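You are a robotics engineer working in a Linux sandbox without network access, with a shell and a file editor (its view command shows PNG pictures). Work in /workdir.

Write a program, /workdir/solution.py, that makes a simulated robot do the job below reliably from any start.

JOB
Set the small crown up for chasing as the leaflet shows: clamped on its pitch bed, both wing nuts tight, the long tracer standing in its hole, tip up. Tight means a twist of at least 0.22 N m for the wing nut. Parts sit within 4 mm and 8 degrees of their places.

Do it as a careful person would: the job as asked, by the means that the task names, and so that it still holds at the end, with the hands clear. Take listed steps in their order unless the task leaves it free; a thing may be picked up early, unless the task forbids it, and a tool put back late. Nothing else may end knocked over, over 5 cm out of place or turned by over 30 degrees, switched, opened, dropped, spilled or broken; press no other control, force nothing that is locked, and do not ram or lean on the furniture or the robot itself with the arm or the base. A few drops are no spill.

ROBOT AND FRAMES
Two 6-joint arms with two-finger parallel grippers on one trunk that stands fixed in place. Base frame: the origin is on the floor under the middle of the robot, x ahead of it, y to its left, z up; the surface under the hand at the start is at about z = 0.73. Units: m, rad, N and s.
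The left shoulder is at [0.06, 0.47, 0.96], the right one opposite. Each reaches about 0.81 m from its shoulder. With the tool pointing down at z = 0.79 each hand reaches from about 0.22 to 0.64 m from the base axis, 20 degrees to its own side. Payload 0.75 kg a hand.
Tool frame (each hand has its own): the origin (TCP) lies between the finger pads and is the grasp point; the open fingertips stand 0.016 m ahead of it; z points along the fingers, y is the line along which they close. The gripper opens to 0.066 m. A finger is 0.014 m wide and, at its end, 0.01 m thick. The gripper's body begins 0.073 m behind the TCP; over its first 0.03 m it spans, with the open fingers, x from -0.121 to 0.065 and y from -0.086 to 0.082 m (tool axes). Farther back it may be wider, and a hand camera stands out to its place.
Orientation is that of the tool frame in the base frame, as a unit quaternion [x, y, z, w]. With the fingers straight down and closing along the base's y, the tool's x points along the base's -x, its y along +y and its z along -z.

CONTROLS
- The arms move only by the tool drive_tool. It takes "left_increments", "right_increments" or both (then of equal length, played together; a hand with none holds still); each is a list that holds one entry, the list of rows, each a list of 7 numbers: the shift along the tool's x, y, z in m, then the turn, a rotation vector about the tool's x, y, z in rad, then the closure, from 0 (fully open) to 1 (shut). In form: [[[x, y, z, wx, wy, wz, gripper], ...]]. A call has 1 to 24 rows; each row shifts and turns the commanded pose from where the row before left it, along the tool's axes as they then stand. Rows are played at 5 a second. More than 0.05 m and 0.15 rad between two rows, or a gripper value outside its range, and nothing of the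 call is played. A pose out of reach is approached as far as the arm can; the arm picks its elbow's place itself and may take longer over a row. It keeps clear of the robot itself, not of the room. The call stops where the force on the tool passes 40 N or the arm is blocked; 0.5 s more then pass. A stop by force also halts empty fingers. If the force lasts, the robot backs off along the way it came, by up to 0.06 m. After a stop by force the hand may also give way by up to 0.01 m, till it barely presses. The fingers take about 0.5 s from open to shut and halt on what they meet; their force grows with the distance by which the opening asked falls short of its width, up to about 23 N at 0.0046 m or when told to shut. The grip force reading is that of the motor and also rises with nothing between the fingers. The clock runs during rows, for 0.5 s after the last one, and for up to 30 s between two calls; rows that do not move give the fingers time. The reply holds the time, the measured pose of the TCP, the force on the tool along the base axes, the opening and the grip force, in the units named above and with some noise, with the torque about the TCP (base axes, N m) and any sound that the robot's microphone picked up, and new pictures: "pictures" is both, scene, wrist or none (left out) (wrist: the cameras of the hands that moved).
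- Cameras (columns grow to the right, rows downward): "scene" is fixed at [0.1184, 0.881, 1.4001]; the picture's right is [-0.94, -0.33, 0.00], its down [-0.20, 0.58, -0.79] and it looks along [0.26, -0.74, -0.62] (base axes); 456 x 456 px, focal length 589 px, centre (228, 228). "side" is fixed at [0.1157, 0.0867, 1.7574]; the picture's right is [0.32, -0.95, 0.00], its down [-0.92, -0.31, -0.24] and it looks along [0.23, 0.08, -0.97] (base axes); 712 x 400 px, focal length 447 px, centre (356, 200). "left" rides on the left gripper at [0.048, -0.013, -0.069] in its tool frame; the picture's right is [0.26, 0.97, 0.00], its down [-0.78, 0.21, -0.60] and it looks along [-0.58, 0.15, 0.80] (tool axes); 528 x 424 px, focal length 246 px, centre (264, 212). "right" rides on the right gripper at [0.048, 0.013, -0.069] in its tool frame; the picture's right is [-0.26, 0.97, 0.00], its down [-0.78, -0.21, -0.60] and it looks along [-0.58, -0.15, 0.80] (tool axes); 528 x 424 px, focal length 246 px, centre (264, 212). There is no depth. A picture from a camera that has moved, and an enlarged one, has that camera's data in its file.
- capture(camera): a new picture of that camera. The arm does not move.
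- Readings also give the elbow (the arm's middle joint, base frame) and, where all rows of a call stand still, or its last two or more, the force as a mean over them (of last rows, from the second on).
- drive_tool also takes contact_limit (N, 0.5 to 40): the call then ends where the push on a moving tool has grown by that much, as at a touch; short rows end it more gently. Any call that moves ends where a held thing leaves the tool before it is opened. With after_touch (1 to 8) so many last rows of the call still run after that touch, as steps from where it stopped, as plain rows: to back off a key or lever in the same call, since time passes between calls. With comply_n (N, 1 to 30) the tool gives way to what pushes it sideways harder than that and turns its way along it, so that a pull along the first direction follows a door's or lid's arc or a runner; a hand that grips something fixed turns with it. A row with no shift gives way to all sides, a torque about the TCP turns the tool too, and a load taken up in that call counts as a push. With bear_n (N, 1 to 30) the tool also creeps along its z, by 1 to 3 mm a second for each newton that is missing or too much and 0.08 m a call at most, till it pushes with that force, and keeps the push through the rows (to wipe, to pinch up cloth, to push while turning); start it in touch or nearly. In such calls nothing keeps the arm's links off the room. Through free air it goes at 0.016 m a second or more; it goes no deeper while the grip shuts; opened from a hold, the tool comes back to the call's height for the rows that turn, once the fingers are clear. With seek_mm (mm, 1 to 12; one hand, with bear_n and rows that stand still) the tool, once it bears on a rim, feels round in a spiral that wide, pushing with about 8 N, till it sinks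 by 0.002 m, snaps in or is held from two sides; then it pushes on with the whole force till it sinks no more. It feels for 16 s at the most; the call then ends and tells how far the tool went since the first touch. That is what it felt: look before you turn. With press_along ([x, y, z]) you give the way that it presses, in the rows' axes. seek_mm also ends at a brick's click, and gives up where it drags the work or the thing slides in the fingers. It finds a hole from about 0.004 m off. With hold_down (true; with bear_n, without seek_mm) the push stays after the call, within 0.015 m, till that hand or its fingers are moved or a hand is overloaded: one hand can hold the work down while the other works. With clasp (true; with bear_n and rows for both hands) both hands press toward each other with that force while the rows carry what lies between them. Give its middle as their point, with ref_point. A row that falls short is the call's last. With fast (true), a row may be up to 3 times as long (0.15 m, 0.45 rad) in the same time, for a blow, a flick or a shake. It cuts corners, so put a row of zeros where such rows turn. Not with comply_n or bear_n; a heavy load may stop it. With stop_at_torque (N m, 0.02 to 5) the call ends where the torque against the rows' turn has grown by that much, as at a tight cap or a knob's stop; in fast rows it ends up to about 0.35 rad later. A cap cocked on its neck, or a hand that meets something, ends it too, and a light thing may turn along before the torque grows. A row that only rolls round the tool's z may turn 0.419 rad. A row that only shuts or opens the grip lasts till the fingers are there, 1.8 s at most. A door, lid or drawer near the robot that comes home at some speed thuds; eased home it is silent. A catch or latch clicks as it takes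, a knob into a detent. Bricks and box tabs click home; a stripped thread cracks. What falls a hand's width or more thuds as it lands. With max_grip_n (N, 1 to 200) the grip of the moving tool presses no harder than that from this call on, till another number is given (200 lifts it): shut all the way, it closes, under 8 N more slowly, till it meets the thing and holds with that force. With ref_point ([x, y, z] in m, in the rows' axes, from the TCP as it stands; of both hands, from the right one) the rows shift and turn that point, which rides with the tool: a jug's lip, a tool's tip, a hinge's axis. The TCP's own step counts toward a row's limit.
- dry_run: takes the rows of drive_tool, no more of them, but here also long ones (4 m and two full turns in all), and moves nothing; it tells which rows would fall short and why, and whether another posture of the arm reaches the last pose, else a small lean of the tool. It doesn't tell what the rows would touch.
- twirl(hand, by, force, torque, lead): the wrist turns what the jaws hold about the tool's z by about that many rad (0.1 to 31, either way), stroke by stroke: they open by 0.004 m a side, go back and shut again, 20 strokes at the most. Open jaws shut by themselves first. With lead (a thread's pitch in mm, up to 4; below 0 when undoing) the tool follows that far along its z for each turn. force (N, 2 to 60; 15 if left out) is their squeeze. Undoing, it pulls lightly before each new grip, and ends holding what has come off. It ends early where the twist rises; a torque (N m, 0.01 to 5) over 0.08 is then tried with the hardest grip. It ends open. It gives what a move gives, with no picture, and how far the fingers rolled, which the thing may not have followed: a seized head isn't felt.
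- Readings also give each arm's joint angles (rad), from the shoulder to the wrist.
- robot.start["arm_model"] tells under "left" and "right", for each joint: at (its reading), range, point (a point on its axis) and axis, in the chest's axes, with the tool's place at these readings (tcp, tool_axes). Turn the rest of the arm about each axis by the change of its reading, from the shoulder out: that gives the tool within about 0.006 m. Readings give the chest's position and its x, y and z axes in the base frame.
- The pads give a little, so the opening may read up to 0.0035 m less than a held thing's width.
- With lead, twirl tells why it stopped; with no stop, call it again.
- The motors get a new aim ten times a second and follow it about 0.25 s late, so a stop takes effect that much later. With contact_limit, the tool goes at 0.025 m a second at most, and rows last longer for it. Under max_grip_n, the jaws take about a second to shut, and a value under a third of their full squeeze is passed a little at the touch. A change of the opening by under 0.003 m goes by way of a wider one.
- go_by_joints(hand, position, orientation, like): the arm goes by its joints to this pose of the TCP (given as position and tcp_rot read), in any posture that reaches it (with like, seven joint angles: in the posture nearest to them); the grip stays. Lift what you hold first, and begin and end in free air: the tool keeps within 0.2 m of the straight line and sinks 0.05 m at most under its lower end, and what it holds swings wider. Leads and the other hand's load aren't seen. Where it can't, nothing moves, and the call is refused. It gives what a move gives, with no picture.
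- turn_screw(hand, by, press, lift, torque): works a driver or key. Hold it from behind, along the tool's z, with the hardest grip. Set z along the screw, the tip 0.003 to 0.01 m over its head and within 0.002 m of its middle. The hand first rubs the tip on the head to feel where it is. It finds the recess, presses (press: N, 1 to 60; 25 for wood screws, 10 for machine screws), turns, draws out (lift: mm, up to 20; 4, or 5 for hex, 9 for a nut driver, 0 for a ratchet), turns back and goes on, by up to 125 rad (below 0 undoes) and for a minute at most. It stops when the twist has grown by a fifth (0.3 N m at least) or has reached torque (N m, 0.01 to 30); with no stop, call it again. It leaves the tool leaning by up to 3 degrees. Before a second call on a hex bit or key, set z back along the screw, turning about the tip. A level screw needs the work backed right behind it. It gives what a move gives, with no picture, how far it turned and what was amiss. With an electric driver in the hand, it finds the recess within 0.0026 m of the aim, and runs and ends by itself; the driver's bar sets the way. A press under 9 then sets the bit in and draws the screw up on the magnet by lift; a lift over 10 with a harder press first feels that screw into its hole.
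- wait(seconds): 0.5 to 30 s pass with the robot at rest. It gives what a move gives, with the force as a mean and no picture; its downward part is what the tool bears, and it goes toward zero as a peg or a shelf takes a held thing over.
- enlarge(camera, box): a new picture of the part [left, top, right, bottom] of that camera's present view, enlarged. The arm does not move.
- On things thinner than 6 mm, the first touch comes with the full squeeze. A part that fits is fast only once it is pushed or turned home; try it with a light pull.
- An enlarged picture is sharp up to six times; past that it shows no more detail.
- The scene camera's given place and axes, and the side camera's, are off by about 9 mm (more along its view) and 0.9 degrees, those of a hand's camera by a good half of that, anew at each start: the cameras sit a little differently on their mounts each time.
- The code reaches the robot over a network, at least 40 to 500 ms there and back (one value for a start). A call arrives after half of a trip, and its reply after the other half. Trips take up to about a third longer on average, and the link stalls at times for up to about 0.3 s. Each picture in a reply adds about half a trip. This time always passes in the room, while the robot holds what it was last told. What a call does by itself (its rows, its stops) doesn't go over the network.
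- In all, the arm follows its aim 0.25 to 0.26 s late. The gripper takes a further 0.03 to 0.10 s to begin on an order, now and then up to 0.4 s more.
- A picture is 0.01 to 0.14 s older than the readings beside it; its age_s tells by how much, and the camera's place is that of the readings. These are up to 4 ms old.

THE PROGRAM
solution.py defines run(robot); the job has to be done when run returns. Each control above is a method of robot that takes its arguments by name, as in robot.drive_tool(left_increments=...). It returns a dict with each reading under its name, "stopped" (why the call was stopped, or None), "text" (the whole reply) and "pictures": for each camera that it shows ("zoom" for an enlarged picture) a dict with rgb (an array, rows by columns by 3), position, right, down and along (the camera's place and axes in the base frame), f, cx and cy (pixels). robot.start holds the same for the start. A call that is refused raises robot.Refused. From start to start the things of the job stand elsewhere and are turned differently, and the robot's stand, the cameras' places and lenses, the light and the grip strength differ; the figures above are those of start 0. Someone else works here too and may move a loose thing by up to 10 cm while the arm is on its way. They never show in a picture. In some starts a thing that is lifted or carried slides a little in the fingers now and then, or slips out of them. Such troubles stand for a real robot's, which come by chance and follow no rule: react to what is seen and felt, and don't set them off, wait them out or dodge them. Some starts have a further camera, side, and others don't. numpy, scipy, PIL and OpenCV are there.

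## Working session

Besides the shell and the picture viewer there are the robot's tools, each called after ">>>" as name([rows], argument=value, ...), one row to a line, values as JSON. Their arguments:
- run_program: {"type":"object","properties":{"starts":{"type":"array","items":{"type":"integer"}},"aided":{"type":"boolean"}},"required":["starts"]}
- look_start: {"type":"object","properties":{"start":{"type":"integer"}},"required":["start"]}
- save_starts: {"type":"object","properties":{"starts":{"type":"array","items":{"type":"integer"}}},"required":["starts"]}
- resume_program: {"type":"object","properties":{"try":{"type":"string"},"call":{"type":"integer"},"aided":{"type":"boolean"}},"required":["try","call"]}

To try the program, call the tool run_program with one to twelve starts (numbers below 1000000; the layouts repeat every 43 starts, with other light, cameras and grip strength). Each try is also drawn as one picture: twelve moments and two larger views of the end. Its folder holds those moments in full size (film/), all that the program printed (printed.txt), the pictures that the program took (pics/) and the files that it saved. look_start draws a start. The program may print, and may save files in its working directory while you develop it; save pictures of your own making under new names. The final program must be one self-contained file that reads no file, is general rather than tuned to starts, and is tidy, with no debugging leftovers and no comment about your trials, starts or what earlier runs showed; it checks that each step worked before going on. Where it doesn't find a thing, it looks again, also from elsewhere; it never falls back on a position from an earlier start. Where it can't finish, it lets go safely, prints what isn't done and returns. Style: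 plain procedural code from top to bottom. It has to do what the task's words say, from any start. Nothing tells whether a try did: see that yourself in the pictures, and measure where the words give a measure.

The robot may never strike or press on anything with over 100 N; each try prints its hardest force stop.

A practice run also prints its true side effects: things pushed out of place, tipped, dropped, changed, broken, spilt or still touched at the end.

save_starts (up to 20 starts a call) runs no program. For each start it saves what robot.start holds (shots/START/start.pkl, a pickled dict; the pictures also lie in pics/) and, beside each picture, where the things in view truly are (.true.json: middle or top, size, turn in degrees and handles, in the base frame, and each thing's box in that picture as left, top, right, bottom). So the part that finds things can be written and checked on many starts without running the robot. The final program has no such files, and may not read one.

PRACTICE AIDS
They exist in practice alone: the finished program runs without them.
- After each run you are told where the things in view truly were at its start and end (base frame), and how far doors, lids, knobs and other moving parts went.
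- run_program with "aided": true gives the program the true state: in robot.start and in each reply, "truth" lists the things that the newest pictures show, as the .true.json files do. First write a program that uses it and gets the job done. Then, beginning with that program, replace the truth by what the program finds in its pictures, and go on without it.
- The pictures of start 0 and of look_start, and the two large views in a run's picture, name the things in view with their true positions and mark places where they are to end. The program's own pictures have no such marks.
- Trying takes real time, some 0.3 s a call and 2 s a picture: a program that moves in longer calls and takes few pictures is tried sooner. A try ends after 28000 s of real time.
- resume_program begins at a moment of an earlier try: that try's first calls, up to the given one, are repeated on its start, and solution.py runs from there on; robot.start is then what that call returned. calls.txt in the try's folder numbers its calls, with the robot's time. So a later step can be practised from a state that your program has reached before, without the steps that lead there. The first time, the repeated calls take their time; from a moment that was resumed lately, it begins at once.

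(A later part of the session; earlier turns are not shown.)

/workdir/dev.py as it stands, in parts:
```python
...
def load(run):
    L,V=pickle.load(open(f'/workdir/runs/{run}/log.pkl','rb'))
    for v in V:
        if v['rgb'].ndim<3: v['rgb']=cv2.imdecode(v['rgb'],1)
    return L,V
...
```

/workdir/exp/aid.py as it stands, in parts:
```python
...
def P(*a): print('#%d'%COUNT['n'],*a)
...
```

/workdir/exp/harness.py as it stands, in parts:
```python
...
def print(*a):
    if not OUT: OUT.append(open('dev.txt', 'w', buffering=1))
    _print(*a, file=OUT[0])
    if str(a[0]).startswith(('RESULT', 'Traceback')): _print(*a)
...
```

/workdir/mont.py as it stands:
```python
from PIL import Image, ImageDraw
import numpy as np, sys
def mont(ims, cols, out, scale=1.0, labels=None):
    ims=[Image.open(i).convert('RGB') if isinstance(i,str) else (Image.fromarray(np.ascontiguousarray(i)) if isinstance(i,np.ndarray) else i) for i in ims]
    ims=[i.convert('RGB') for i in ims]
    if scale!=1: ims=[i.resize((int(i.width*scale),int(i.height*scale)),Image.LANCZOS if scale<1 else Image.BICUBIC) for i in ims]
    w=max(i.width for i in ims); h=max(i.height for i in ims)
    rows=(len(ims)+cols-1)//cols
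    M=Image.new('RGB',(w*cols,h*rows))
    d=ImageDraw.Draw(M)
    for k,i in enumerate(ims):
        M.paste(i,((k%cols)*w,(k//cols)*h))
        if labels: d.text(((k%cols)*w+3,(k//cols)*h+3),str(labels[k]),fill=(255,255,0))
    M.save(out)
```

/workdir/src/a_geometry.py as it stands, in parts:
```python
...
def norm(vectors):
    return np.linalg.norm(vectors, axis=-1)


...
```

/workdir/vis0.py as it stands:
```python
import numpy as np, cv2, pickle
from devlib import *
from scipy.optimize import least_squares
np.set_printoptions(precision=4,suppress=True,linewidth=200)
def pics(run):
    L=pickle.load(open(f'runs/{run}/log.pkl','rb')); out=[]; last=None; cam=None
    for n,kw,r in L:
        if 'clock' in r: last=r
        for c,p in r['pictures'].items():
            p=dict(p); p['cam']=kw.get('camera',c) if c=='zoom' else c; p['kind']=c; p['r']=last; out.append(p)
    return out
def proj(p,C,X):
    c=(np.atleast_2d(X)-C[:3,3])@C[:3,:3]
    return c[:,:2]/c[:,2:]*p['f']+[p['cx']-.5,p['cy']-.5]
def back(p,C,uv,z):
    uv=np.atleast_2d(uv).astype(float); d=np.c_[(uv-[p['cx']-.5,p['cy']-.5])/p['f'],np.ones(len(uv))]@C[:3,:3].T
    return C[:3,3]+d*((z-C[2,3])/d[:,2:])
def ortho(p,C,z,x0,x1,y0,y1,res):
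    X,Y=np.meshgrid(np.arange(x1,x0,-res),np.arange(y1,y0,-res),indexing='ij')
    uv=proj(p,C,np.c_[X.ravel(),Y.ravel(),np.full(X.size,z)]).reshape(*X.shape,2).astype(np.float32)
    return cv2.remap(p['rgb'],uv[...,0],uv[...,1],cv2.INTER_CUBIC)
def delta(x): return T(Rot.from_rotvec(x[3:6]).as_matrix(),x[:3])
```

```bash
cd /workdir; cat src/k_handle.py src/l_nuts.py src/y_job.py src/z_main.py
```

```text
# ---------------------------------------------------------------- picking up and putting down

EMPTY, FINGERTIPS = 0.0012, np.array([0, 0, 0.016])


def rise(hand, by=HOVER):
    slide(hand, shift(z=by) @ tool(hand), 0.008, rest=1)


def held_pose(hand):
    return tool(hand) @ ARMS[hand]['held']['in_hand']


def still_held(hand):
    """Tells whether the fingers still hold their part; notes if it has to be looked for, or has turned in them."""
    thing, gap = ARMS[hand]['held'], NOW[hand + '_finger_gap']
    if thing is not None and gap < EMPTY:
        thing['last'] = middle_of(thing, held_pose(hand)) * (1, 1, 0) + (0, 0, 0.015)
        ARMS[hand]['held'] = None
    elif thing is not None and abs(gap - thing['grasp']['width']) > 0.007:
        thing['grasp'] = dict(thing['grasp'], width=gap, rough=True)
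    return ARMS[hand]['held'] is not None


def check_held(hand, view=None):
    """Finds anew how the held part sits in the fingers; tells whether that could be seen.

    Only if it does not sit as it did are other ways tried, and of these only such as stick in nothing.
    """
    if not still_held(hand) or ARMS[hand]['held']['grasp']['rough']:
        return False
    view = view or snap(hand)
    thing, pinch = ARMS[hand]['held'], view['tool'] @ shift(*PINCH)
    spread, parts = spread_of(view['tool'], (3, 1, 3), thing['wobble']), obstacles()
    score, pose = 0.0, None
    for margin, shifts, swings in ((0, [0], [0]), (0.15, (-0.005, 0, 0.005), range(-36, 37, 12))):
        starts = [pinch @ shift(x, 0, z) @ spin(1, swing * DEG) @ shift(*-PINCH) @ thing['in_hand']
                  for x in shifts for z in shifts for swing in swings]
        starts = [start for _, start in match(view, thing, starts, spread, (16, 8, 4, 3))
                  if not margin or clearance(corners_of(thing, start), parts) > -0.003]
        if starts:
            near = close_up(hand, view, corners_of(thing, starts[0]), min(thing['zoom'], 2))
            best = match(near, thing, starts[:3], spread, (12, 6, 4, 3))[0]
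            score, pose = best if best[0] >= score + margin else (score, pose)
        if score >= thing['sure']:
            break
    if score > 0.7 * thing['sure']:
        thing['in_hand'] = inv(view['tool']) @ pose
    return score > 0.7 * thing['sure']


def approach(hand, thing, on_part, gap):
    """Takes the open hand over this pose on the part; tells whether it got there and sees the part still in place."""
    park(OTHER[hand])
    ARMS[hand]['grip'] = grip_for(gap)
    return travel(hand, shift(z=HOVER) @ thing['pose'] @ on_part) and confirm(hand, thing)


def take(hand, thing, grasp):
    """Picks the part up; tells whether it is in the hand."""
    if not approach(hand, thing, grasp['approach'], grasp['gap']):
        return False
    goal = thing['pose'] @ grasp['approach']
    if not has_room(hand, goal, grasp['gap'], thing):
        return False
    slide(hand, shift(z=0.021) @ goal, 0.008, rest=1)
    if lower(hand, goal, PINCH) > 0.0035:
        rise(hand)
        look_round(goal[:3, 3])
        return False
    set_grip(hand, 1.0)
    gap = NOW[hand + '_finger_gap']
    if gap < EMPTY or not (grasp['rough'] or -0.005 < gap - grasp['width'] < 0.004):
        set_grip(hand, grip_for(grasp['gap']))
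        rise(hand)
        forget(thing)
        return False
    off = to_pose(to_six(inv(tool(hand)) @ goal) * (1, 0, 1, 0, 1, 0))
    thing.update(in_hand=off @ inv(grasp['tool']), grasp=grasp, taken=thing['pose'], pose=None, seated=False)
    ARMS[hand]['held'] = thing
    rise(hand)
    return still_held(hand)


def has_room(hand, pose, gap, but=None):
    """Whether the arm reaches this pose of the tool, and the hover over it, without pressing on anything."""
    return (pose[2, 2] < -np.cos(67 * DEG) and in_range(angles_for(hand, np.array([pose, shift(z=HOVER) @ pose]))).all()
            and clearance(apply(pose, hand_skin(gap)), obstacles(but)) > -0.002)


def drag(thing):
    """Draws a part that no grasp reaches into the open, the shut fingers bearing on its top; tells whether it tried."""
    way, parts, choices = way_out(thing), obstacles(thing), []
    if way is None:
        return False
    top = shift(*middle_of(thing, thing['pose'])[:2], corners_of(thing, thing['pose'])[:, 2].max())
    for hand, lean, turn in itertools.product(HANDS, (0, 12, 24, 36), turns(DOWN, 12)):
        pose = top @ spin(2, heading(hand, top[:3, 3])) @ spin(1, -lean * DEG) @ turn @ shift(*-FINGERTIPS)
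        path = np.array([shift(*way * share) @ pose for share in (0, 0.5, 1)])
        cost = reach_costs(hand, path).max()
        if cost < np.inf:
            choices.append((cost + max(room_cost(at, 0, parts) for at in path), hand, pose))
    cost, hand, pose = min(choices, key=lambda choice: choice[0], default=(np.inf, None, None))
    if cost == np.inf:
        return False
    on_part = inv(thing['pose']) @ pose
    if not approach(hand, thing, on_part, 0.05):
        return True
    pose = thing['pose'] @ on_part
    ARMS[hand]['grip'] = 1.0
    slide(hand, shift(z=0.015) @ pose, 0.008, rest=1)
    if 0.003 < lower(hand, shift(z=-0.015) @ pose, FINGERTIPS) < 0.02:
        aim, way = ARMS[hand]['aim'], (read_tool(hand) @ inv(tool(hand)))[:3, :3] @ way
        shares = np.linspace(0, 1.15, int(norm(way) / 0.004))
        play(hand, [shift(*way * share) @ aim for share in (0, 0, *shares)], bear_n=5)
        ARMS[hand].update(aim=read_tool(hand), adrift=True)
    rise(hand)
    forget(thing)
    return True


def let_go(hand):
    """Opens the fingers as far as there is room, and lifts the hand off."""
    thing, gap = ARMS[hand]['held'], ARMS[hand]['held']['grasp']['gap']
    if clearance(apply(tool(hand), hand_skin(gap)), obstacles()) < 0:
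        gap = open_gap(thing['grasp'], True)
    thing['pose'], ARMS[hand]['held'] = held_pose(hand), None
    set_grip(hand, grip_for(gap))
    if thing['grasp']['rough']:
        slide(hand, tool(hand) @ shift(z=-0.02), 0.008)
    rise(hand)


def carry_over(hand, poses):
    """Carries the held part over the first of the poses that suits the way it sits in the fingers; returns that."""
    thing, gap = ARMS[hand]['held'], NOW[hand + '_finger_gap']
    for attempt in range(4):
        if not still_held(hand) or thing['grasp']['rough']:
            return None
        pose = next((pose for pose in poses if has_room(hand, pose @ inv(thing['in_hand']), gap)), None)
        if pose is None:
            return None
        if travel(hand, shift(z=HOVER) @ pose @ inv(thing['in_hand'])):
            before, view = thing['in_hand'], snap(hand)
            sighted = sight_base(hand, view)
            if not check_held(hand, view):
                return None
            change = between(before, thing['in_hand'])
            if attempt == 0 and not sighted:
                check_clamp(hand)
            elif norm(change[:3]) < 0.004 and norm(change[3:]) < 5 * DEG:
                return pose
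    return None


def sink(hand, pose, mouth=0.0, sure=True):
    """Lowers the held part from over a pose, letting it be guided below the mouth; returns how far above it stays.

    Unless it is sure how the part sits in the fingers, the whole way is felt in short steps.
    """
    thing = ARMS[hand]['held']
    goal = pose @ inv(thing['in_hand'])
    if sure:
        slide(hand, shift(z=max(mouth + 0.016, 0.021)) @ goal, 0.008, rest=1)
    return lower(hand, shift(z=-0.001) @ goal, apply(thing['in_hand'], thing['foot']), mouth - 0.004,
                 np.clip(mouth - 0.0025, 0.0025, 0.0065) if mouth else np.inf) - 0.001


def put_down(hand, pose=None):
    """Lays the held part down: in this pose if it can, else where it came from or in the nearest free place."""
    thing = ARMS[hand]['held']
    places = sorted(resting_places(thing, thing['taken']), key=lambda place: norm(between(thing['taken'], place)))
    places = [thing['taken'], *places] if pose is None else [pose, thing['taken'], *places]
    for _ in range(4):
        gap, in_hand = NOW[hand + '_finger_gap'], thing['in_hand']
        pose = next((pose for pose in places if has_room(hand, shift(z=0.003) @ pose @ inv(in_hand), gap)),
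                    thing['taken'] @ thing['grasp']['approach'] @ in_hand)
        arrived = travel(hand, shift(z=HOVER) @ pose @ inv(in_hand))
        sure = check_held(hand)
        if not still_held(hand):
            return
        if norm(between(in_hand, thing['in_hand'])[3:]) < 12 * DEG:
            if arrived and sink(hand, pose, sure=sure) < 0.008:
                break
            rise(hand, 0.02)
            places = [place for place in places if norm(place[:3, 3] - pose[:3, 3]) > 0.05]
    else:
        sink(hand, shift(z=-0.1) @ held_pose(hand), sure=False)
    if still_held(hand):
        let_go(hand)
        thing['pose'] = pose
        if thing['grasp']['rough']:
            forget(thing)


def is_at(thing, pose, goal, play=0.003):
    """Whether the part in this pose sits in the goal, or no more than `play` straight over it."""
    off = apply(pose, thing['marks']) - apply(goal, thing['marks'])
    return norm(off[:, :2]).max() < thing['leeway'] and -0.004 < off[:, 2].min() and off[:, 2].max() < play


def is_seated(hand, thing, goals):
    """Looks from where the hand is whether the part sits in the first of the goals, or in another one."""
    thing.update(pose=goals[0], seated=True)
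    thing['seated'] = confirm(hand, thing, goals[1:]) and any(is_at(thing, thing['pose'], goal) for goal in goals)
    return thing['seated']


def insert(hand, goals):
    """Sets the held part into the first goal that suits, and lets go; tells whether it is seen to sit there."""
    thing = ARMS[hand]['held']
    for x, y in ((0, 0), (0, 0), (1, 0), (-1, 0), (0, 1), (0, -1)):
        pose = carry_over(hand, goals)
        if pose is None:
            break
        left = sink(hand, shift(x * 0.0012, y * 0.0012) @ pose, thing['mouth'])
        check_held(hand)
        if still_held(hand) and not thing['grasp']['rough'] and is_at(thing, held_pose(hand), pose, thing['play']):
            let_go(hand)
            return is_seated(hand, thing, [pose, *goals])
        rise(hand, HOVER - left)
    if still_held(hand) or norm(thing['last'] - middle_of(thing, goals[0]) * (1, 1, 0)) > 0.035:
        return False
    set_grip(hand, 0.0)
    return is_seated(hand, thing, goals)


def seat(thing, goals, hands=HANDS):
    """Brings the part into one of its goals by as many moves as it takes; returns the hand that did it, or None."""
    shunned, missed = [], None
    for _ in range(14):
        if not find([thing]):
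            return None
        if missed and norm(between(missed['start'], thing['pose'])[:3]) < 0.005:
            shunned.append((False, missed['hand'], missed['grasp']))
        move, missed = plan(thing, goals, hands, shunned), None
        if move is None:
            look_round(middle_of(thing, thing['pose']))
            if thing['pose'] is None or not (plan(thing, goals, hands, shunned) or drag(thing)):
                return None
            continue
        hand = move['hand']
        if not take(hand, thing, thing['grasps'][move['grasp']]):
            missed = move
        elif not (check_held(hand) and move['last']):
            if still_held(hand):
                put_down(hand, None if move['last'] else move['pose'])
            missed = move
        elif insert(hand, sorted(goals, key=lambda goal: norm(between(goal, move['pose'])))):
            return hand
        else:
            if not check_clamp(hand) and still_held(hand):
                shunned.append((True, hand, move['grasp']))
            if still_held(hand):
                put_down(hand)
    return None


# ---------------------------------------------------------------- turning the wing nuts

# The fingers stand as a loose cage on both sides of the wings, and the wrist sweeps these round half a turn a stroke.
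CAGE, AJAR, WIDE, STROKE_END, CAGE_POINT = 0.023, 0.033, 0.056, 2.9, (0, 0, 0.011)
OVER_NUT, NUT_STARTED, NUT_HOME, TIGHT = 0.035, 0.1225, 0.1146, 0.36


def twist(hand):
    """The torque against a clockwise turn of the wrist, its own friction included."""
    return -np.array(NOW[hand + '_torque']) @ read_tool(hand)[:3, 2]


def wrist_angle(hand):
    return SIDE[hand] * read_angles(hand)[5]


def turning_pose(hand, nut_pose):
    """The pose, as upright as the arm allows and square to the wings, from which a stroke begins; None if too far."""
    place = nut_pose[:3, 3]
    for lean in np.arange(0, 23, 2) * DEG:
        tips = max(place[2] + 0.008, 0.1225 + 0.006 * np.sin(lean))
        pose = shift(*place[:2], tips + 0.005) @ spin(2, heading(hand, place)) @ spin(1, -lean) @ DOWN
        pose = pose @ shift(z=-CAGE_POINT[2])
        angles = angles_for(hand, pose)
        if in_range(angles) and angles[2] > 0.62 and in_range(angles_for(hand, pose @ shift(z=-OVER_NUT))):
            wings, angle = nut_pose[:3, 0] @ pose[:3, :2], SIDE[hand] * angles[5]
            return pose @ spin(2, (angle + np.arctan2(wings[1], wings[0]) + 2.6) % np.pi - 2.6 - angle)
    return None


def see_nut(hand, nut, stud):
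    """Finds the nut's height and the way of its wings; tells whether it is still upright on its stud."""
    view = snap(hand)
    starts = [shift(*stud, nut['pose'][2, 3]) @ spin(2, angle * DEG) for angle in range(0, 180, 15)]
    fits = match(view, nut, starts, spread_of(np.eye(4), (1, 1, 1.5), (1.5, 1.5, 10)), (16, 8, 4, 3))
    score, pose = fits[0]
    if score > 0.8 * nut['sure'] and norm(pose[:2, 3] - stud) < 0.003:
        nut['pose'] = shift(*stud, pose[2, 3]) @ spin(2, np.arctan2(pose[1, 0], pose[0, 0]))
    return score > 0.8 * nut['sure'] and norm(pose[:2, 3] - stud) < 0.003


def stroke(hand, nut):
    """Sinks over the wings, sweeps them round and rises again; returns the twist that they resisted with."""
    pose = turning_pose(hand, nut['pose'])
    ARMS[hand]['grip'] = grip_for(AJAR)
    roll(hand, SIDE[hand] * angles_for(hand, pose)[5])
    slide(hand, shift(z=0.01) @ pose, 0.008, rest=1)
    lower(hand, pose, CAGE_POINT)
    ARMS[hand]['grip'] = grip_for(CAGE)
    relax(hand)
    if tool(hand)[2, 3] > pose[2, 3] + 0.004:
        lower(hand, pose, CAGE_POINT)
    roll(hand, wrist_angle(hand) + 0.35)
    free = twist(hand)
    roll(hand, STROKE_END, 0.17 if nut['pose'][2, 3] > NUT_HOME + 0.0012 else 0.09, stop_at_torque=0.18)
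    resisted = twist(hand) - free
    for _ in range(8):
        if resisted < TIGHT and wrist_angle(hand) < STROKE_END - 0.1:
            play(hand, [ARMS[hand]['aim'] @ spin(2, 0.08)], rest=1)
            resisted = max(resisted, twist(hand) - free)
    if resisted > 0.15:
        roll(hand, wrist_angle(hand) - 0.15)
    ARMS[hand]['grip'] = grip_for(AJAR)
    rise(hand, 0.024)
    ARMS[hand]['grip'] = grip_for(WIDE)
    roll(hand, max(wrist_angle(hand) - 3.9, -2.6))
    return resisted


def tighten(hand, nut, stud):
    """Turns the nut down its stud till it is tight; tells whether it is."""
    park(OTHER[hand])
    ARMS[hand]['grip'] = grip_for(WIDE)
    pose = turning_pose(hand, nut['pose'])
    if pose is None or not travel(hand, pose @ shift(z=-OVER_NUT)):
        return False
    resisted = 0.0
    for _ in range(25):
        if not see_nut(hand, nut, stud) or turning_pose(hand, nut['pose']) is None:
            break
        if resisted >= TIGHT:
            return abs(nut['pose'][2, 3] - NUT_HOME) < 0.0025
        resisted = stroke(hand, nut)
    return False


def retighten(hand, nut, stud):
    """Tightens the nut, with a look at the clamp after each try that fails; tells whether it is tight."""
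    for _ in range(3):
        if tighten(hand, nut, stud):
            return True
        check_clamp(hand)
    return False


def fasten(stud):
    """Puts a loose nut on this stud and tightens it; returns the hand, the nut and the stud, or None."""
    goals = turns(shift(*stud, NUT_STARTED), 24)
    hands = [hand for hand in HANDS if turning_pose(hand, shift(*stud, NUT_HOME)) is not None]
    loose = [thing for thing in THINGS.values() if thing['kind'] == 'nut' and not thing['seated']]
    if not hands:
        return None
    find(loose)
    nut = min(loose, key=lambda nut: np.inf if nut['pose'] is None else norm(nut['pose'][:2, 3] - stud))
    for _ in range(4):
        hand = seat(nut, goals, hands)
        if hand is None:
            return None
        if retighten(hand, nut, stud):
            return hand, nut, stud
        if nut['pose'][2, 3] < NUT_STARTED - 0.002:
            return None
        nut['seated'] = False
    return None


# ---------------------------------------------------------------- the job

GOALS = {'bed': [shift(0, 0.0245, 0.0237)], 'crown': [shift(0, 0.0198, 0.0702) @ spin(2, 90 * DEG) @ LYING],
         'bar': turns(shift(0, 0.046, 0.103), 2), 'tracer': turns(shift(0, -0.085, 0.0583), 2)}
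STEPS = ['bed in the pocket', 'crown on the bed', 'bar over the studs', 'first wing nut tight',
         'second wing nut tight', 'both wing nuts tried again', 'tracer in its hole']


def get_ready(start):
    """Finds the clamp, learns the arms' errors and looks for the loose parts; tells whether the work can begin."""
    set_up_arms(start)
    PLACES['bench'] = np.eye(4)
    THINGS.clear()
    for name in ('bed', 'crown', 'bar', 'nut', 'other nut', 'tracer'):
        new_thing(name, name.split()[-1])
    if not find_base(start) or not all(calibrate(hand) for hand in HANDS):
        print('The clamp was not seen well enough.')
        return False
    find(list(THINGS.values()))
    return True


def do_steps(to_do):
    """Takes the leaflet's steps in their order, and strikes each off the list once it has been checked."""
    for name in ('bed', 'crown', 'bar'):
        if seat(THINGS[name], GOALS[name]) is None:
            return
        to_do.pop(0)
    fastened = []
    for stud in np.array(STUDS[::-1]) * MM:
        fastened.append(fasten(stud))
        if fastened[-1] is None:
            return
        to_do.pop(0)
    if not retighten(*fastened[0]):
        return
    to_do.pop(0)
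    if seat(THINGS['tracer'], GOALS['tracer']):
        to_do.pop(0)


def leave():
    """Lays down what the hands still hold and takes them out of the way."""
    for hand in HANDS:
        if still_held(hand):
            put_down(hand)
    for hand in HANDS:
        park(hand)


def run(robot):
    ROBOT['robot'] = robot
    to_do = list(STEPS)
    try:
        if get_ready(robot.start):
            do_steps(to_do)
    except robot.Refused as refusal:
        print(f'A call was refused: {refusal}')
    try:
        leave()
    except robot.Refused as refusal:
        to_do.append(f'hands clear ({refusal})')
    print(f'Not done: {", ".join(to_do)}.' if to_do else 'The crown is set up for chasing.')
```

```bash
cd /workdir; cat exp/harness.py exp/aid.py exp/full.py; cat ed.py; grep -n -i "bar" runs/051_start165/dev.txt | cut -c1-220 | head -50
```

```text
# ================= dev harness
import pickle, time, os, traceback, warnings
warnings.simplefilter('ignore')
np.set_printoptions(precision=2, suppress=True, linewidth=200)
LOG = []; COUNT = {'n': 0}; VIEWS = []; TRUTH = {}
_call = call
def call(control, **a):
    r = _call(control, **a); COUNT['n'] += 1
    LOG.append((control, a, {k: v for k, v in r.items() if k != 'pictures'}))
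    if r.get('stopped'): print('  [%d %s] STOP' % (COUNT['n'], control), r['stopped'])
    if r.get('truth'): TRUTH['last'] = r['truth']
    return r
_read_view = read_view
def read_view(hand, picture):
    v = _read_view(hand, picture)
    VIEWS.append(dict(new=1, hand=hand, n=COUNT['n'], rgb=picture['rgb'], f=picture['f'], cx=picture['cx'], cy=picture['cy'], shot=v['shot'], gap=NOW[hand + '_finger_gap'], errors=ARMS[hand]['errors'].copy(), foot=ARMS[hand]['foot'].copy(), board=v['board'], mount=ARMS[hand]['mount'],
        things={k: (None if t['pose'] is None else t['pose'].copy()) for k, t in THINGS.items()}, truth=TRUTH.get('last'),
        held=None if ARMS[hand]['held'] is None else (ARMS[hand]['held']['name'], ARMS[hand]['held']['in_hand'].copy())))
    return v
def checkpoint(name):
    pickle.dump((ARMS, THINGS, {k: v for k, v in NOW.items() if k != 'pictures'}, COUNT['n'], TRUTH), open(f'ck_{name}.pkl', 'wb'))
    print('CK', name, 'call', COUNT['n'])
def restore(path):
    a, t, n, COUNT['n'], tr = pickle.load(open('/workdir/runs/' + path, 'rb'))
    ARMS.update(a); THINGS.update(t); NOW.update(n); TRUTH.update(tr)
def fmt(pose):
    return '%s %s' % ((pose[:3, 3] * 1e3).round(1), Rotation.from_matrix(pose[:3, :3]).as_euler('xyz', degrees=True).round(1))
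def show(hand, tag=''):
    print(tag, '#%d t%.0f' % (COUNT['n'], NOW['clock']), fmt(tool(hand) @ inv(DOWN)), 'F', NOW[hand + '_force'], 'T', NOW[hand + '_torque'], 'gap', NOW[hand + '_finger_gap'], NOW[hand + '_gripper_force'])
_print = print; OUT = []
def print(*a):
    if not OUT: OUT.append(open('dev.txt', 'w', buffering=1))
    _print(*a, file=OUT[0])
    if str(a[0]).startswith(('RESULT', 'Traceback')): _print(*a)
def run(robot):
    ROBOT['robot'] = robot
    if robot.start.get('truth'): TRUTH['start'] = TRUTH['last'] = robot.start['truth']
    try:
        main(robot)
    except Exception:
        print(traceback.format_exc())
    for v in VIEWS: v['rgb'] = cv2.imencode('.png', v['rgb'])[1]
    pickle.dump((LOG, VIEWS), open('log.pkl', 'wb'))
def tpose(t):
    c=[u for u in TRUTH['start'] if u['name']=='chasing clamp'][0]['centre']
    A=PLACES['bench']@shift(*(np.array(t['centre'])-[c[0],c[1],.745])); y=t.get('yaw',0)*DEG
    k={'pitch bed':'bed','clamp bar':'bar','wing nut':'nut','long tracer':'tracer','small pitch-filled crown':'crown'}.get(t['name'])
    return k,A
def tr(thing,pose=None):
    if 'start' not in TRUTH or not any(u['name']=='chasing clamp' for u in TRUTH['start']): return ''
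    c=[(tpose(t)[1][:3,3],t) for t in TRUTH['last'] if tpose(t)[0]==thing['kind']]
    if not c: return 'T none'
    m=middle_of(thing,pose) if pose is not None else thing['last'] if thing['last'] is not None else np.zeros(3)
    p,t=min(c,key=lambda a:norm(a[0]-m))
    return 'T%s y%s t%s'%((p*1e3).round().astype(int) if pose is None else ((m-p)*1e3).round(1),t.get('yaw'),t.get('tilt'))
def P(*a): print('#%d'%COUNT['n'],*a)
def tag(name):
    if VIEWS: VIEWS[-1].setdefault('tags',[]).append(name)
LAST={}
_match=match
def match(view,thing,*a):
    r=_match(view,thing,*a); LAST['score']=r[0][0] if r else 0; LAST['pose']=r[0][1] if r else None; return r
_refit=refit
def refit(*a):
    r=_refit(*a); LAST['score'],LAST['pose']=r[1:]; return r
_study=study
def study(hand,view,thing,place):
    r=_study(hand,view,thing,place); tag('study '+thing['name']); VIEWS[-1]['fit']=(thing['kind'],LAST['pose'])
    P(' study',thing['name'],'s%.2f'%LAST['score'],'NONE %s'%(place*1e3).round() if r is None else fmt(r),tr(thing,r)); return r
_confirm=confirm
def confirm(hand,thing,*o):
    a=thing['pose']; r=_confirm(hand,thing,*o); tag('confirm '+thing['name']); VIEWS[-1]['fit']=(thing['kind'],LAST['pose']); d=between(a,LAST['pose'])
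    P(' confirm',thing['name'],r or 'FAIL','s%.2f'%LAST['score'],'moved',(d[:3]*1e3).round(1),(d[3:]/DEG).round(1),tr(thing,thing['pose'])); return r
_ch=check_held
def check_held(hand,view=None):
    t=ARMS[hand]['held']
    if t is None: return _ch(hand,view)
    a=t['in_hand'].copy(); ok=_ch(hand,view)
    if t['grasp']['rough']: P('  rough gap',NOW[hand+'_finger_gap'],tr(t,tool(hand)@t['in_hand'])); return ok
    tag('held '+t['name']); VIEWS[-1]['fit']=(t['kind'],LAST['pose'])
    d=between(a,t['in_hand']); P('  held',ok or 'FAIL','s%.2f'%LAST['score'],'moved',(d[:3]*1e3).round(1),(d[3:]/DEG).round(1),'gap',NOW[hand+'_finger_gap'],'at',fmt(tool(hand)@t['in_hand']),tr(t,tool(hand)@t['in_hand'])); return ok
_sh=still_held
def still_held(hand):
    t=ARMS[hand]['held']; r=_sh(hand)
    if t is not None and not r: P('  LOST',t['name'],(t['last']*1e3).round())
    return r
_sb=sight_base
def sight_base(hand,view):
    c=view['camera'].copy(); ok=_sb(hand,view)
    if ARMS[hand]['held'] is not None: P('  sight',hand,ok,(between(c,view['camera'])*1e3).round(1))
    return ok
_lo=lower
def lower(hand,goal,point,*a,**k):
    n=COUNT['n']; m=_lo(hand,goal,point,*a,**k)
    if LAST.get('quiet'): LAST['low']='%d %s'%(COUNT['n']-n,((apply(tool(hand),point)-apply(goal,point))*1e3).round(1)); return m
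    P('  lower',COUNT['n']-n,((apply(tool(hand),point)-apply(goal,point))*1e3).round(1),(between(goal,tool(hand))[3:]/DEG).round(1),'F',NOW[hand+'_force']); return m
_plan=plan
def plan(thing,*a):
    t0=time.time(); p=_plan(thing,*a); P('plan',thing['name'],p and (p['hand'],'g%d w%d%s l%d>%d'%(p['grasp'],thing['grasps'][p['grasp']]['width']*1e3,'R'*thing['grasps'][p['grasp']]['rough'],*[round(np.arccos(np.clip(-(Q@thing['grasps'][p['grasp']]['tool'])[2,2],-1,1))/DEG) for Q in (thing['pose'],p['pose'])]),fmt(p['pose']),bool(p['last']),round(float(p['cost']),1)),'%.1fs'%(time.time()-t0)); return p
_take=take
def take(hand,thing,grasp):
    r=_take(hand,thing,grasp)
    if not r: P(' TAKE FAILED',thing['name'],NOW[hand+'_finger_gap'])
    return r
_travel=travel
def travel(hand,goal,**k):
    n=COUNT['n']; r=_travel(hand,goal,**k)
    if not r: P(' TRAVEL FAILED',hand,fmt(goal@inv(DOWN)),angles_for(hand,goal),'no route' if n==COUNT['n'] else NOW['text'][-200:] if not NOW['stopped'] else '')
    return r
_put_down=put_down
def put_down(hand,pose=None):
    P(' put_down','BACK' if pose is None else ''); return _put_down(hand,pose)
_seat=seat
def seat(thing,*a):
    r=_seat(thing,*a); P('SEAT',thing['name'],r or 'FAILED','t',NOW['clock']); checkpoint(thing['name'].replace(' ','_')); return r
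_stroke=stroke
def stroke(hand,nut):
    LAST['quiet']=1; LAST['z']=[]; r=_stroke(hand,nut); LAST['quiet']=0; LAST['stroke']='stroke %s tips %s tw %.2f'%(LAST.get('low'),np.array(LAST['z']).round().astype(int),r); return r
_roll=roll
def roll(hand,*a,**k):
    r=_roll(hand,*a,**k); LAST.setdefault('z',[]).append(apply(tool(hand),(0,0,.016))[2]*1e3); return r
_cc=check_clamp
def check_clamp(hand):
    b=PLACES['bench'].copy(); r=_cc(hand); tag('clamp'); VIEWS[-1]['fit']=None; P(' check_clamp',r and 'MOVED '+fmt(b@inv(PLACES['bench'])),[(t['centre'],t['yaw']) for t in TRUTH.get('last',[]) if t['name']=='chasing clamp']); return r
_see_nut=see_nut
def see_nut(hand,nut,stud):
    r=_see_nut(hand,nut,stud); tag('see '+nut['name']); VIEWS[-1]['fit']=('nut',LAST['pose'])
    P('  ',LAST.pop('stroke',''),'see',r or 'FAIL','s%.2f'%LAST['score'],fmt(LAST['pose']),tr(nut,nut['pose'])); return r
_tighten=tighten
def tighten(hand,nut,stud):
    r=_tighten(hand,nut,stud); P('TIGHTEN',nut['name'],r or 'FAILED','t',NOW['clock']); checkpoint('tight_'+nut['name'].replace(' ','_')); return r
_wiggle=wiggle
def wiggle(hand):
    z=tool(hand)[2,3]; _wiggle(hand); P('   wiggle sank %.1f'%((z-tool(hand)[2,3])*1e3),NOW[hand+'_force'])
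_drag=drag
def drag(thing):
    w=way_out(thing); m=middle_of(thing,thing['pose']); r=_drag(thing); P(' DRAG',thing['name'],r,(m*1e3).round(),None if w is None else (w*1e3).round()); return r
def main(robot):
    to_do = list(STEPS)
    ok = get_ready(robot.start); checkpoint('ready')
    if ok: do_steps(to_do)
    leave()
    print('RESULT', to_do or 'OK', 'calls', COUNT['n'], 't', NOW['clock'])
def sub(path, old, new):
    s=open(path).read(); assert s.count(old)==1, (path, old, s.count(old)); open(path,'w').write(s.replace(old,new))
def cut(path, start, end, new):
    s=open(path).read(); a=s.index(start); b=s.index(end,a+1) if end else len(s); open(path,'w').write(s[:a]+new+s[b:])
3:#52  study bar s0.77 [ 102.3 -180.5    5.3] [  5.4  -4.3 168.1] T[ 0.7 -0.2 -3.3] y79.0 t6
30:#127 plan bar ('right', 'g35 w24 l17>20', '[  0.  46. 103.] [  0.   0. 180.]', True, 6.5) 7.8s
31:#130  confirm bar True s0.78 moved [ 1.9 -2.  -0.5] [-1.1  0.7  0.8] T[ 2.7 -2.1 -3.8] y79.0 t6
48:#174   LOST bar [ 33. -97.  15.]
50:#188  study bar s0.26 NONE [  65. -253.    7.] T[  1  33 106] y101.0 t1
51:#190  study bar s0.26 NONE [ 107. -346.    7.] T[  1  33 106] y101.0 t1
52:#193  study bar s0.20 NONE [  32. -364.    7.] T[  1  33 106] y101.0 t1
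53:#198  study bar s0.56 [119.7 376.1   8.7] [87.   3.8 -0.1] T[118.7 338.7 -97. ] y101.0 t1
54:#198 plan bar None 2.2s
55:#200  study bar s0.28 NONE [125. 362.   7.] T[  1  33 106] y101.0 t1
56:#202  study bar s0.26 NONE [ 26. 365.   7.] T[  1  33 106] y101.0 t1
57:#206  study bar s0.36 NONE [122. 365.   7.] T[  1  33 106] y101.0 t1
58:#219  study bar s0.19 NONE [ -25. -244.    7.] T[  1  33 106] y101.0 t1
59:#224  study bar s0.01 NONE [146.   5.   7.] T[  1  33 106] y101.0 t1
60:#262  study bar s0.64 NONE [-85. 227.   7.] T[  1  33 106] y101.0 t1
61:#264  study bar s0.18 NONE [-34. 230.   7.] T[  1  33 106] y101.0 t1
62:#266  study bar s0.27 NONE [-91. 278.   7.] T[  1  33 106] y101.0 t1
63:#269  study bar s0.50 NONE [-28.  35.   7.] T[  1  33 106] y101.0 t1
64:#273  study bar s0.41 NONE [14. 17.  7.] T[  1  33 106] y101.0 t1
65:#277  study bar s0.35 NONE [-13.  26.   7.] T[  1  33 106] y101.0 t1
66:#358  study bar s0.45 NONE [41. 29.  7.] T[  1  33 106] y101.0 t1
67:#363  study bar s0.04 NONE [-148.  -94.    7.] T[  1  33 106] y101.0 t1
68:#365  study bar s0.05 NONE [ -67. -178.    7.] T[  1  33 106] y101.0 t1
69:#370 SEAT bar FAILED t 902.9
70:CK bar call 370
71:RESULT ['bar over the studs', 'first wing nut tight', 'second wing nut tight', 'both wing nuts tried again', 'tracer in its hole'] calls 371 t 908.3
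```

```bash
cd /workdir; sed -n 30,49p runs/051_start165/dev.txt | cut -c1-220; cat dev.py | head -40; python3 - <<'E'
import pickle,numpy as np
np.set_printoptions(precision=3,suppress=True,linewidth=200)
LOG,V=pickle.load(open('/workdir/runs/051_start165/log.pkl','rb'))
for i in range(150,176):
    c,a,r=LOG[i]
    print(i+1,c,len(a.get('right_increments',[[]])[0]),np.array(r['right_position'])*1e3,r['right_force'],r['right_finger_gap'],r.get('stopped'))
E
```

```text
#127 plan bar ('right', 'g35 w24 l17>20', '[  0.  46. 103.] [  0.   0. 180.]', True, 6.5) 7.8s
#130  confirm bar True s0.78 moved [ 1.9 -2.  -0.5] [-1.1  0.7  0.8] T[ 2.7 -2.1 -3.8] y79.0 t6
#139   lower 8 [ 0.8 -0.1  0.2] [-0.1  0.1  0. ] F [-1.8, -1.0, 3.3]
#142   held True s0.81 moved [-1.5  0.3 -3.1] [-2.   1.2  1.2] gap 0.0231 at [ 104.1 -182.5   50.1] [  4.7  -6.2 168.3] T[ 2.6 -0.2 -1.5] y79.0 t8
#144   sight right True [0.2 0.1 0.1 0.2 0.  0.2]
#144   held True s0.75 moved [-0.5  1.2 -1.5] [-0.3  1.4  0.9] gap 0.0231 at [ -0.6  47.6 150. ] [ -0.6  -1.2 179.1] T[3.5 0.6 1.4] y90.0 t1
#156    wiggle sank 2.1 [-2.3, -4.9, -0.4]
#163    wiggle sank 3.6 [8.2, 7.8, 2.7]
#165   lower 20 [ 2.7 -4.3 14.5] [0.8 1.8 0.7] F [3.5, -6.7, -1.7]
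#166   held True s0.40 moved [-1.9  1.1 -0.9] [ 1.1 10.5 -0.2] gap 0.0234 at [  4.1  43.  118. ] [  0.6 -12.3 180. ] T[5.1 3.  2.3] y94.0 t8
  [168 drive_tool] STOP stopped in row 3 (right hand): the force on the tool passed its limit at 40 N (the readings are from after the stop); the commanded pose is now the measured one
#168  TRAVEL FAILED right [-44.3  -6.4 291.9] [ 1.  -1.7 26.3] [ 1.07  0.72  0.54 -0.03  1.85  0.59] 
#168  check_clamp False [([0.367, 0.002, 0.807], -90.0)]
#168  put_down BACK
  [170 drive_tool] STOP stopped in row 4 (right hand): the force on the tool passed its limit at 40 N (the readings are from after the stop); the commanded pose is now the measured one
#170  TRAVEL FAILED right [ 102.6 -180.2   66.4] [ -6.9 -15.1  -8.8] [ 0.74  0.66  1.46 -0.36  0.98  1.08] 
#171   held True s0.66 moved [3.2 1.9 1.3] [-0.1  0.7 -1.4] gap 0.0231 at [ -4.1  43.8 131.4] [   2.1  -15.1 -177.8] T[-3.9  4.   7.6] y95.0 t12
  [173 go_by_joints] STOP stopped (right hand): the held thing left the tool; the commanded pose is now the measured one
#174   LOST bar [ 33. -97.  15.]
#174   held FAIL s0.66 moved [0. 0. 0.] [0. 0. 0.] gap 0.0002 at [ 32.6 -96.8  91.2] [ -1.3   1.1 179.9] T[  31.5 -129.9  -10.4] y101.0 t1
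import glob,os,pickle,sys
for f in sorted(glob.glob('/workdir/src/[a-y]_*.py')): exec(compile(open(f).read(),f,'exec'))
from mont import mont
from plot import plot
import devlib as dl
from vis0 import pics
np.set_printoptions(precision=3,suppress=True,linewidth=200)
def overlay(view,items,scale=1,cols=((0,255,0),(255,0,255),(0,255,255),(255,255,0),(255,0,0))):
    im=cv2.resize(np.clip(view['rgb'],0,255).astype(np.uint8),None,fx=scale,fy=scale,interpolation=cv2.INTER_CUBIC)
    for k,(shape,pose) in enumerate(items):
        px=edge_points(view,shape,pose,3/scale)[0]
        for u,v in np.round((px+.5)*scale-.5).astype(int): im[v,u]=cols[k%len(cols)]
    return im
def offline_calib(s,n=None):
    """calibrate ARMS from cams.pkl sightings of start s"""
    out=pickle.load(open('cams.pkl','rb'))[s]
    st=pickle.load(open(f'shots/{s}/start.pkl','rb')); set_up_arms(st); B=out[0]['B']
    for h in HANDS:
        ARMS[h]['foot']=inv(B)@ARMS[h]['foot']
        for o in [o for o in out if o['h']==h and o['sc']>.68 and o['n']>200][:n]:
            C=shift(*-ARMS[h]['shoulder'])@B@o['C0']
            w=np.linalg.inv(np.linalg.inv(o['info'])+WOBBLE)
            ARMS[h]['sightings'].append(((o['q'],inv(links(h,o['q'])[-1])@C),o['C'],w))
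        learn_errors(h); learn_errors(h)
def offview(p):
    h=p['cam']; NOW.update(p['r']); q=read_angles(h)
    return make_view(p,true_camera(h,(q,inv(links(h,q)[-1])@read_camera(h,p)),ARMS[h]['errors']))
import fit0
def sheet(p,C,O,U,V,ur,vr,res=.0002,grid=.01,gam=.6): return fit0.sheet(p,C,O,U,V,ur,vr,res,grid,gam)
def offview(p):
    h=p['cam']; NOW.update(p['r']); q=read_angles(h)
    v=make_view(p,true_camera(h,(q,inv(links(h,q)[-1])@read_camera(h,p)),ARMS[h]['errors']))
    v['hiding']=fingers_at(v['camera']@inv(mount(h)),NOW[h+'_finger_gap']); return v
def true_poses(s,th=None):
    from tab2 import truth
    c=[t for t in truth(s) if t['name']=='chasing clamp'][0]['centre']; out=[]
    for t in th or truth(s):
        A=shift(*(np.array(t['centre'])-[c[0],c[1],.745])); y=t.get('yaw',0)*DEG
        if t['name']=='pitch bed': out.append(('bed',A@spin(2,y+90*DEG)@shift(z=-.015)))
        if t['name']=='clamp bar': out.append(('bar',A@spin(2,y+90*DEG)@shift(z=-.0045)))
151 drive_tool 1 [363.1  49.5 886.3] [5.9, 13.2, 1.4] 0.0229 None
152 drive_tool 1 [363.6  49.6 885.9] [4.3, 11.8, 2.5] 0.0229 None
153 drive_tool 1 [363.6  49.6 885.9] [1.5, 4.0, 1.6] 0.0229 None
154 drive_tool 1 [363.6  49.8 885.7] [3.1, 8.6, 4.1] 0.0229 None
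155 drive_tool 1 [363.8  50.2 885.6] [3.1, 8.9, 6.1] 0.0229 None
156 drive_tool 11 [366.   49.2 883.5] [-2.3, -4.9, -0.4] 0.0231 None
157 drive_tool 1 [366.2  49.5 881.4] [7.7, 14.3, 3.0] 0.0231 None
158 drive_tool 1 [366.3  49.5 880.9] [7.5, 13.3, 3.3] 0.0231 None
159 drive_tool 1 [366.3  49.2 880.9] [2.1, -2.0, 2.6] 0.0231 None
160 drive_tool 1 [366.3  48.7 880.9] [1.0, -6.3, 0.9] 0.0231 None
161 drive_tool 1 [366.4  48.4 880.6] [3.1, -0.1, 4.3] 0.0231 None
162 drive_tool 1 [366.9  48.5 879.8] [8.7, 13.5, 9.2] 0.0231 None
163 drive_tool 11 [366.9  47.9 876.2] [8.2, 7.8, 2.7] 0.0231 None
164 drive_tool 1 [366.9  47.7 876.3] [6.7, 6.6, 5.2] 0.0231 None
165 drive_tool 1 [366.7  44.7 876.9] [3.5, -6.7, -1.7] 0.0234 NoneTraceback (most recent call last):
  File "<stdin>", line 6, in <module>
KeyError: 'right_position'
```

```bash
cd /workdir; python3 - <<'E'
import pickle,numpy as np
np.set_printoptions(precision=3,suppress=True,linewidth=200)
LOG,V=pickle.load(open('/workdir/runs/051_start165/log.pkl','rb'))
for i in range(164,176):
    c,a,r=LOG[i]
    if 'right_position' in r: print(i+1,c,len(a.get('right_increments',[[]])[0]),np.array(r['right_position'])*1e3,r['right_force'],r['right_finger_gap'],r.get('stopped'))
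    else: print(i+1,c)
E
grep -h -A12 "plan bar.*True" runs/04[4-9]_*/dev.txt runs/05*/dev.txt | grep -E "lower|wiggle" | awk '{print $2}' | sort | uniq -c; for r in runs/04[4-9]_* runs/05*; do [ -f $r/dev.txt ] && awk -v r=$r '/plan bar/{f=1;n=0;w=0} f&&/lower/{n++} f&&/wiggle/{w++} /SEAT bar/{print r,n,w; f=0}' $r/dev.txt; done | awk '{print $2,$3}' | sort | uniq -c
```

```text
165 drive_tool 1 [366.7  44.7 876.9] [3.5, -6.7, -1.7] 0.0234 None
166 capture
167 drive_tool 6 [363.2  42.  893.5] [4.3, -1.9, -15.8] 0.0244 None
168 drive_tool 8 [362.3  42.1 892.4] [-3.9, -11.0, -5.7] 0.0239 stopped in row 3 (right hand): the force on the tool passed its limit at 40 N (the readings are from after the stop); the commanded pose is now the measured one
169 go_by_joints 0 [361.9  42.6 892.2] [-3.0, -9.4, -5.7] 0.0235 None
170 drive_tool 18 [361.7  43.7 892.6] [-4.8, -12.5, -5.0] 0.0231 stopped in row 4 (right hand): the force on the tool passed its limit at 40 N (the readings are from after the stop); the commanded pose is now the measured one
171 capture
172 drive_tool 4 [360.3  40.2 912.3] [1.6, 4.5, -6.4] 0.013 None
173 go_by_joints 0 [361.2  41.2 929.1] [-5.0, -10.4, -2.4] 0.0002 stopped (right hand): the held thing left the tool; the commanded pose is now the measured one
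174 drive_tool 14 [394.7 -95.  851.6] [3.6, 8.1, -3.2] 0.0002 None
175 drive_tool 9 [388.  -90.4 907. ] [-6.8, -8.0, -1.1] 0.066 None
176 capture
    111 lower
      4 wiggle
      2 0 0
     48 2 0
      2 2 1
```

```bash
cd /workdir; grep -h " study " runs/*/dev.txt | grep -v NONE | python3 -c "
import sys,re
import numpy as np
R=[]
for l in sys.stdin:
    m=re.search(r'study (.*) s(\d\.\d+) \[([^\]]*)\] \[([^\]]*)\] T\[([^\]]*)\]',l)
    if m:
        p=np.array(m[3].split(),float); e=np.array(m[5].split(),float)
        R.append((m[1].split()[-1],float(m[2]),p,np.linalg.norm(e[:2]),l))
print(len(R))
for k in ('bed','crown','bar','nut','tracer'):
    ok=[r for r in R if r[0]==k and r[3]<15]; P=np.array([r[2] for r in ok]); s=np.array([r[1] for r in ok])
    print(k,len(ok),P.min(0),P.max(0),np.percentile(s,[0,2,10,50]))
for r in R:
    if r[3]>=15 and r[0]!='nut': print(r[4].strip()[:150])
"
```

```text
654
bed 105 [ 43.5 -45.5  -2.8] [183.3 353.    2.7] [0.57   0.6216 0.69   0.76  ]
crown 97 [-41.  174.4  27.4] [ 76.1 249.9  36.4] [0.51   0.5392 0.59   0.66  ]
bar 104 [-110.2 -356.4    1.2] [186.9  19.1  34. ] [0.68   0.7206 0.77   0.8   ]
nut 226 [-129.9 -389.   -15.1] [218.6  18.1  32.5] [0.56 0.63 0.67 0.72]
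tracer 119 [ -94.  -300.5    4.4] [148.9 -82.9  36.9] [0.5    0.5336 0.61   0.7   ]
#53  study crown s0.47 [ 286.2 -113.9   11.5] [  0.1  80.1 -29.4] T[ 326.2 -358.9  -23.5] y0.0 t90
#50  study crown s0.48 [277.7 125.6  11.9] [  0.1  80.  -77.1] T[ 317.7 -119.4  -23.1] y0.0 t90
#198  study bar s0.56 [119.7 376.1   8.7] [87.   3.8 -0.1] T[118.7 338.7 -97. ] y101.0 t1
```

```bash
cd /workdir; cat > an76.py <<'E'
import pickle,glob,numpy as np
R=[]
for f in sorted(glob.glob('runs/04[4-9]_*/log.pkl')+glob.glob('runs/05*/log.pkl')):
    LOG,V=pickle.load(open(f,'rb'))
    for i,(c,a,r) in enumerate(LOG[:-1]):
        for h in ('left','right'):
            rows=a.get(h+'_increments',[[]])[0]
            if len(rows)==1 and rows[0]==[0,0,0,0,0,0,1.0] and r[h+'_finger_gap']>.002:
                c2,a2,r2=LOG[i+1]
                rows2=a2.get(h+'_increments',[[]])[0]
                if len(rows2)>3: R.append((f[5:19],i,r[h+'_finger_gap']*1e3,(r2[h+'_position'][2]-r[h+'_position'][2])*1e3,r2[h+'_force'][2]))
A=np.array([r[2:] for r in R])
for lo,hi in ((2,13),(13,27),(27,45),(45,66)):
    m=(A[:,0]>lo)&(A[:,0]<=hi); print(lo,hi,m.sum(),np.percentile(A[m,1],[0,2,50,100]).round(1),np.percentile(A[m,2],[0,2,50,100]).round(1))
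print([r for r in R if r[3]<37])
E
python3 an76.py
```

```text
2 13 99 [38.4 38.6 41.6 44.8] [-7.7 -7.3 -5.8 -3.9]
13 27 107 [37.8 38.8 41.7 44.8] [-6.7 -6.4 -5.3  0.4]
27 45 94 [38.3 38.6 42.1 47.1] [-6.9 -6.8 -5.2  0.5]
45 66 106 [31.  32.3 38.3 46.8] [-10.1  -9.9  -8.5   0.8]
[('046_start43/lo', 75, 55.800000000000004, 35.10000000000002, -8.5), ('046_start44/lo', 72, 55.9, 34.399999999999984, -8.9), ('046_start48/lo', 72, 56.099999999999994, 34.99999999999992, -7.9), ('046_start51/lo', 71, 55.9, 34.69999999999995, -8.4), ('046_start58/lo', 88, 55.9, 35.60000000000008, -8.5), ('046_start63/lo', 72, 55.9, 36.10000000000002, -8.7), ('046_start65/lo', 81, 56.099999999999994, 35.00000000000003, -8.2), ('048_start100/l', 83, 55.599999999999994, 34.399999999999984, -8.8), ('048_start105/l', 73, 56.2, 36.79999999999994, -8.8), ('048_start109/l', 71, 55.800000000000004, 34.70000000000007, -8.8), ('048_start109/l', 105, 55.800000000000004, 34.70000000000007, -8.9), ('048_start109/l', 136, 56.099999999999994, 32.2, -8.9), ('048_start111/l', 74, 55.800000000000004, 35.70000000000007, -8.7), ('048_start112/l', 85, 55.800000000000004, 36.800000000000054, -9.3), ('048_start113/l', 85, 56.0, 34.899999999999935, -8.7), ('048_start115/l', 73, 56.0, 36.39999999999999, -8.5), ('048_start46/lo', 78, 56.2, 36.20000000000001, -8.6), ('048_start63/lo', 73, 55.9, 36.39999999999999, -9.2), ('048_start65/lo', 80, 55.9, 35.90000000000004, -8.6), ('048_start95/lo', 94, 55.599999999999994, 34.90000000000004, -9.2), ('048_start95/lo', 192, 56.0, 36.800000000000054, -9.7), ('050_start153/l', 80, 55.800000000000004, 34.99999999999992, -8.7), ('050_start159/l', 74, 55.599999999999994, 36.899999999999935, -8.4), ('050_start159/l', 104, 56.300000000000004, 36.20000000000001, -8.7), ('050_start160/l', 91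, 55.9, 35.49999999999998, -8.7), ('050_start161/l', 83, 56.0, 35.69999999999995, -8.9), ('050_start162/l', 74, 55.9, 31.79999999999994, -8.0), ('050_start168/l', 73, 55.7, 35.3, -8.8), ('050_start168/l', 103, 55.800000000000004, 30.999999999999915, -8.3), ('050_start169/l', 71, 55.7, 36.00000000000003, -9.0), ('051_start129/l', 83, 56.099999999999994, 36.599999999999966, -8.2), ('051_start130/l', 73, 56.0, 34.69999999999995, -8.6), ('051_start132/l', 84, 56.5, 36.69999999999995, -8.8), ('051_start134/l', 76, 56.0, 36.49999999999998, -7.9), ('051_start136/l', 90, 56.099999999999994, 35.90000000000004, -8.6), ('051_start137/l', 74, 56.099999999999994, 35.00000000000003, -8.9), ('051_start137/l', 94, 56.2, 36.10000000000002, -8.5), ('051_start138/l', 73, 56.2, 33.30000000000011, -8.8), ('051_start138/l', 100, 56.0, 36.3, -10.0), ('051_start139/l', 81, 55.800000000000004, 36.49999999999998, -8.4)]
```

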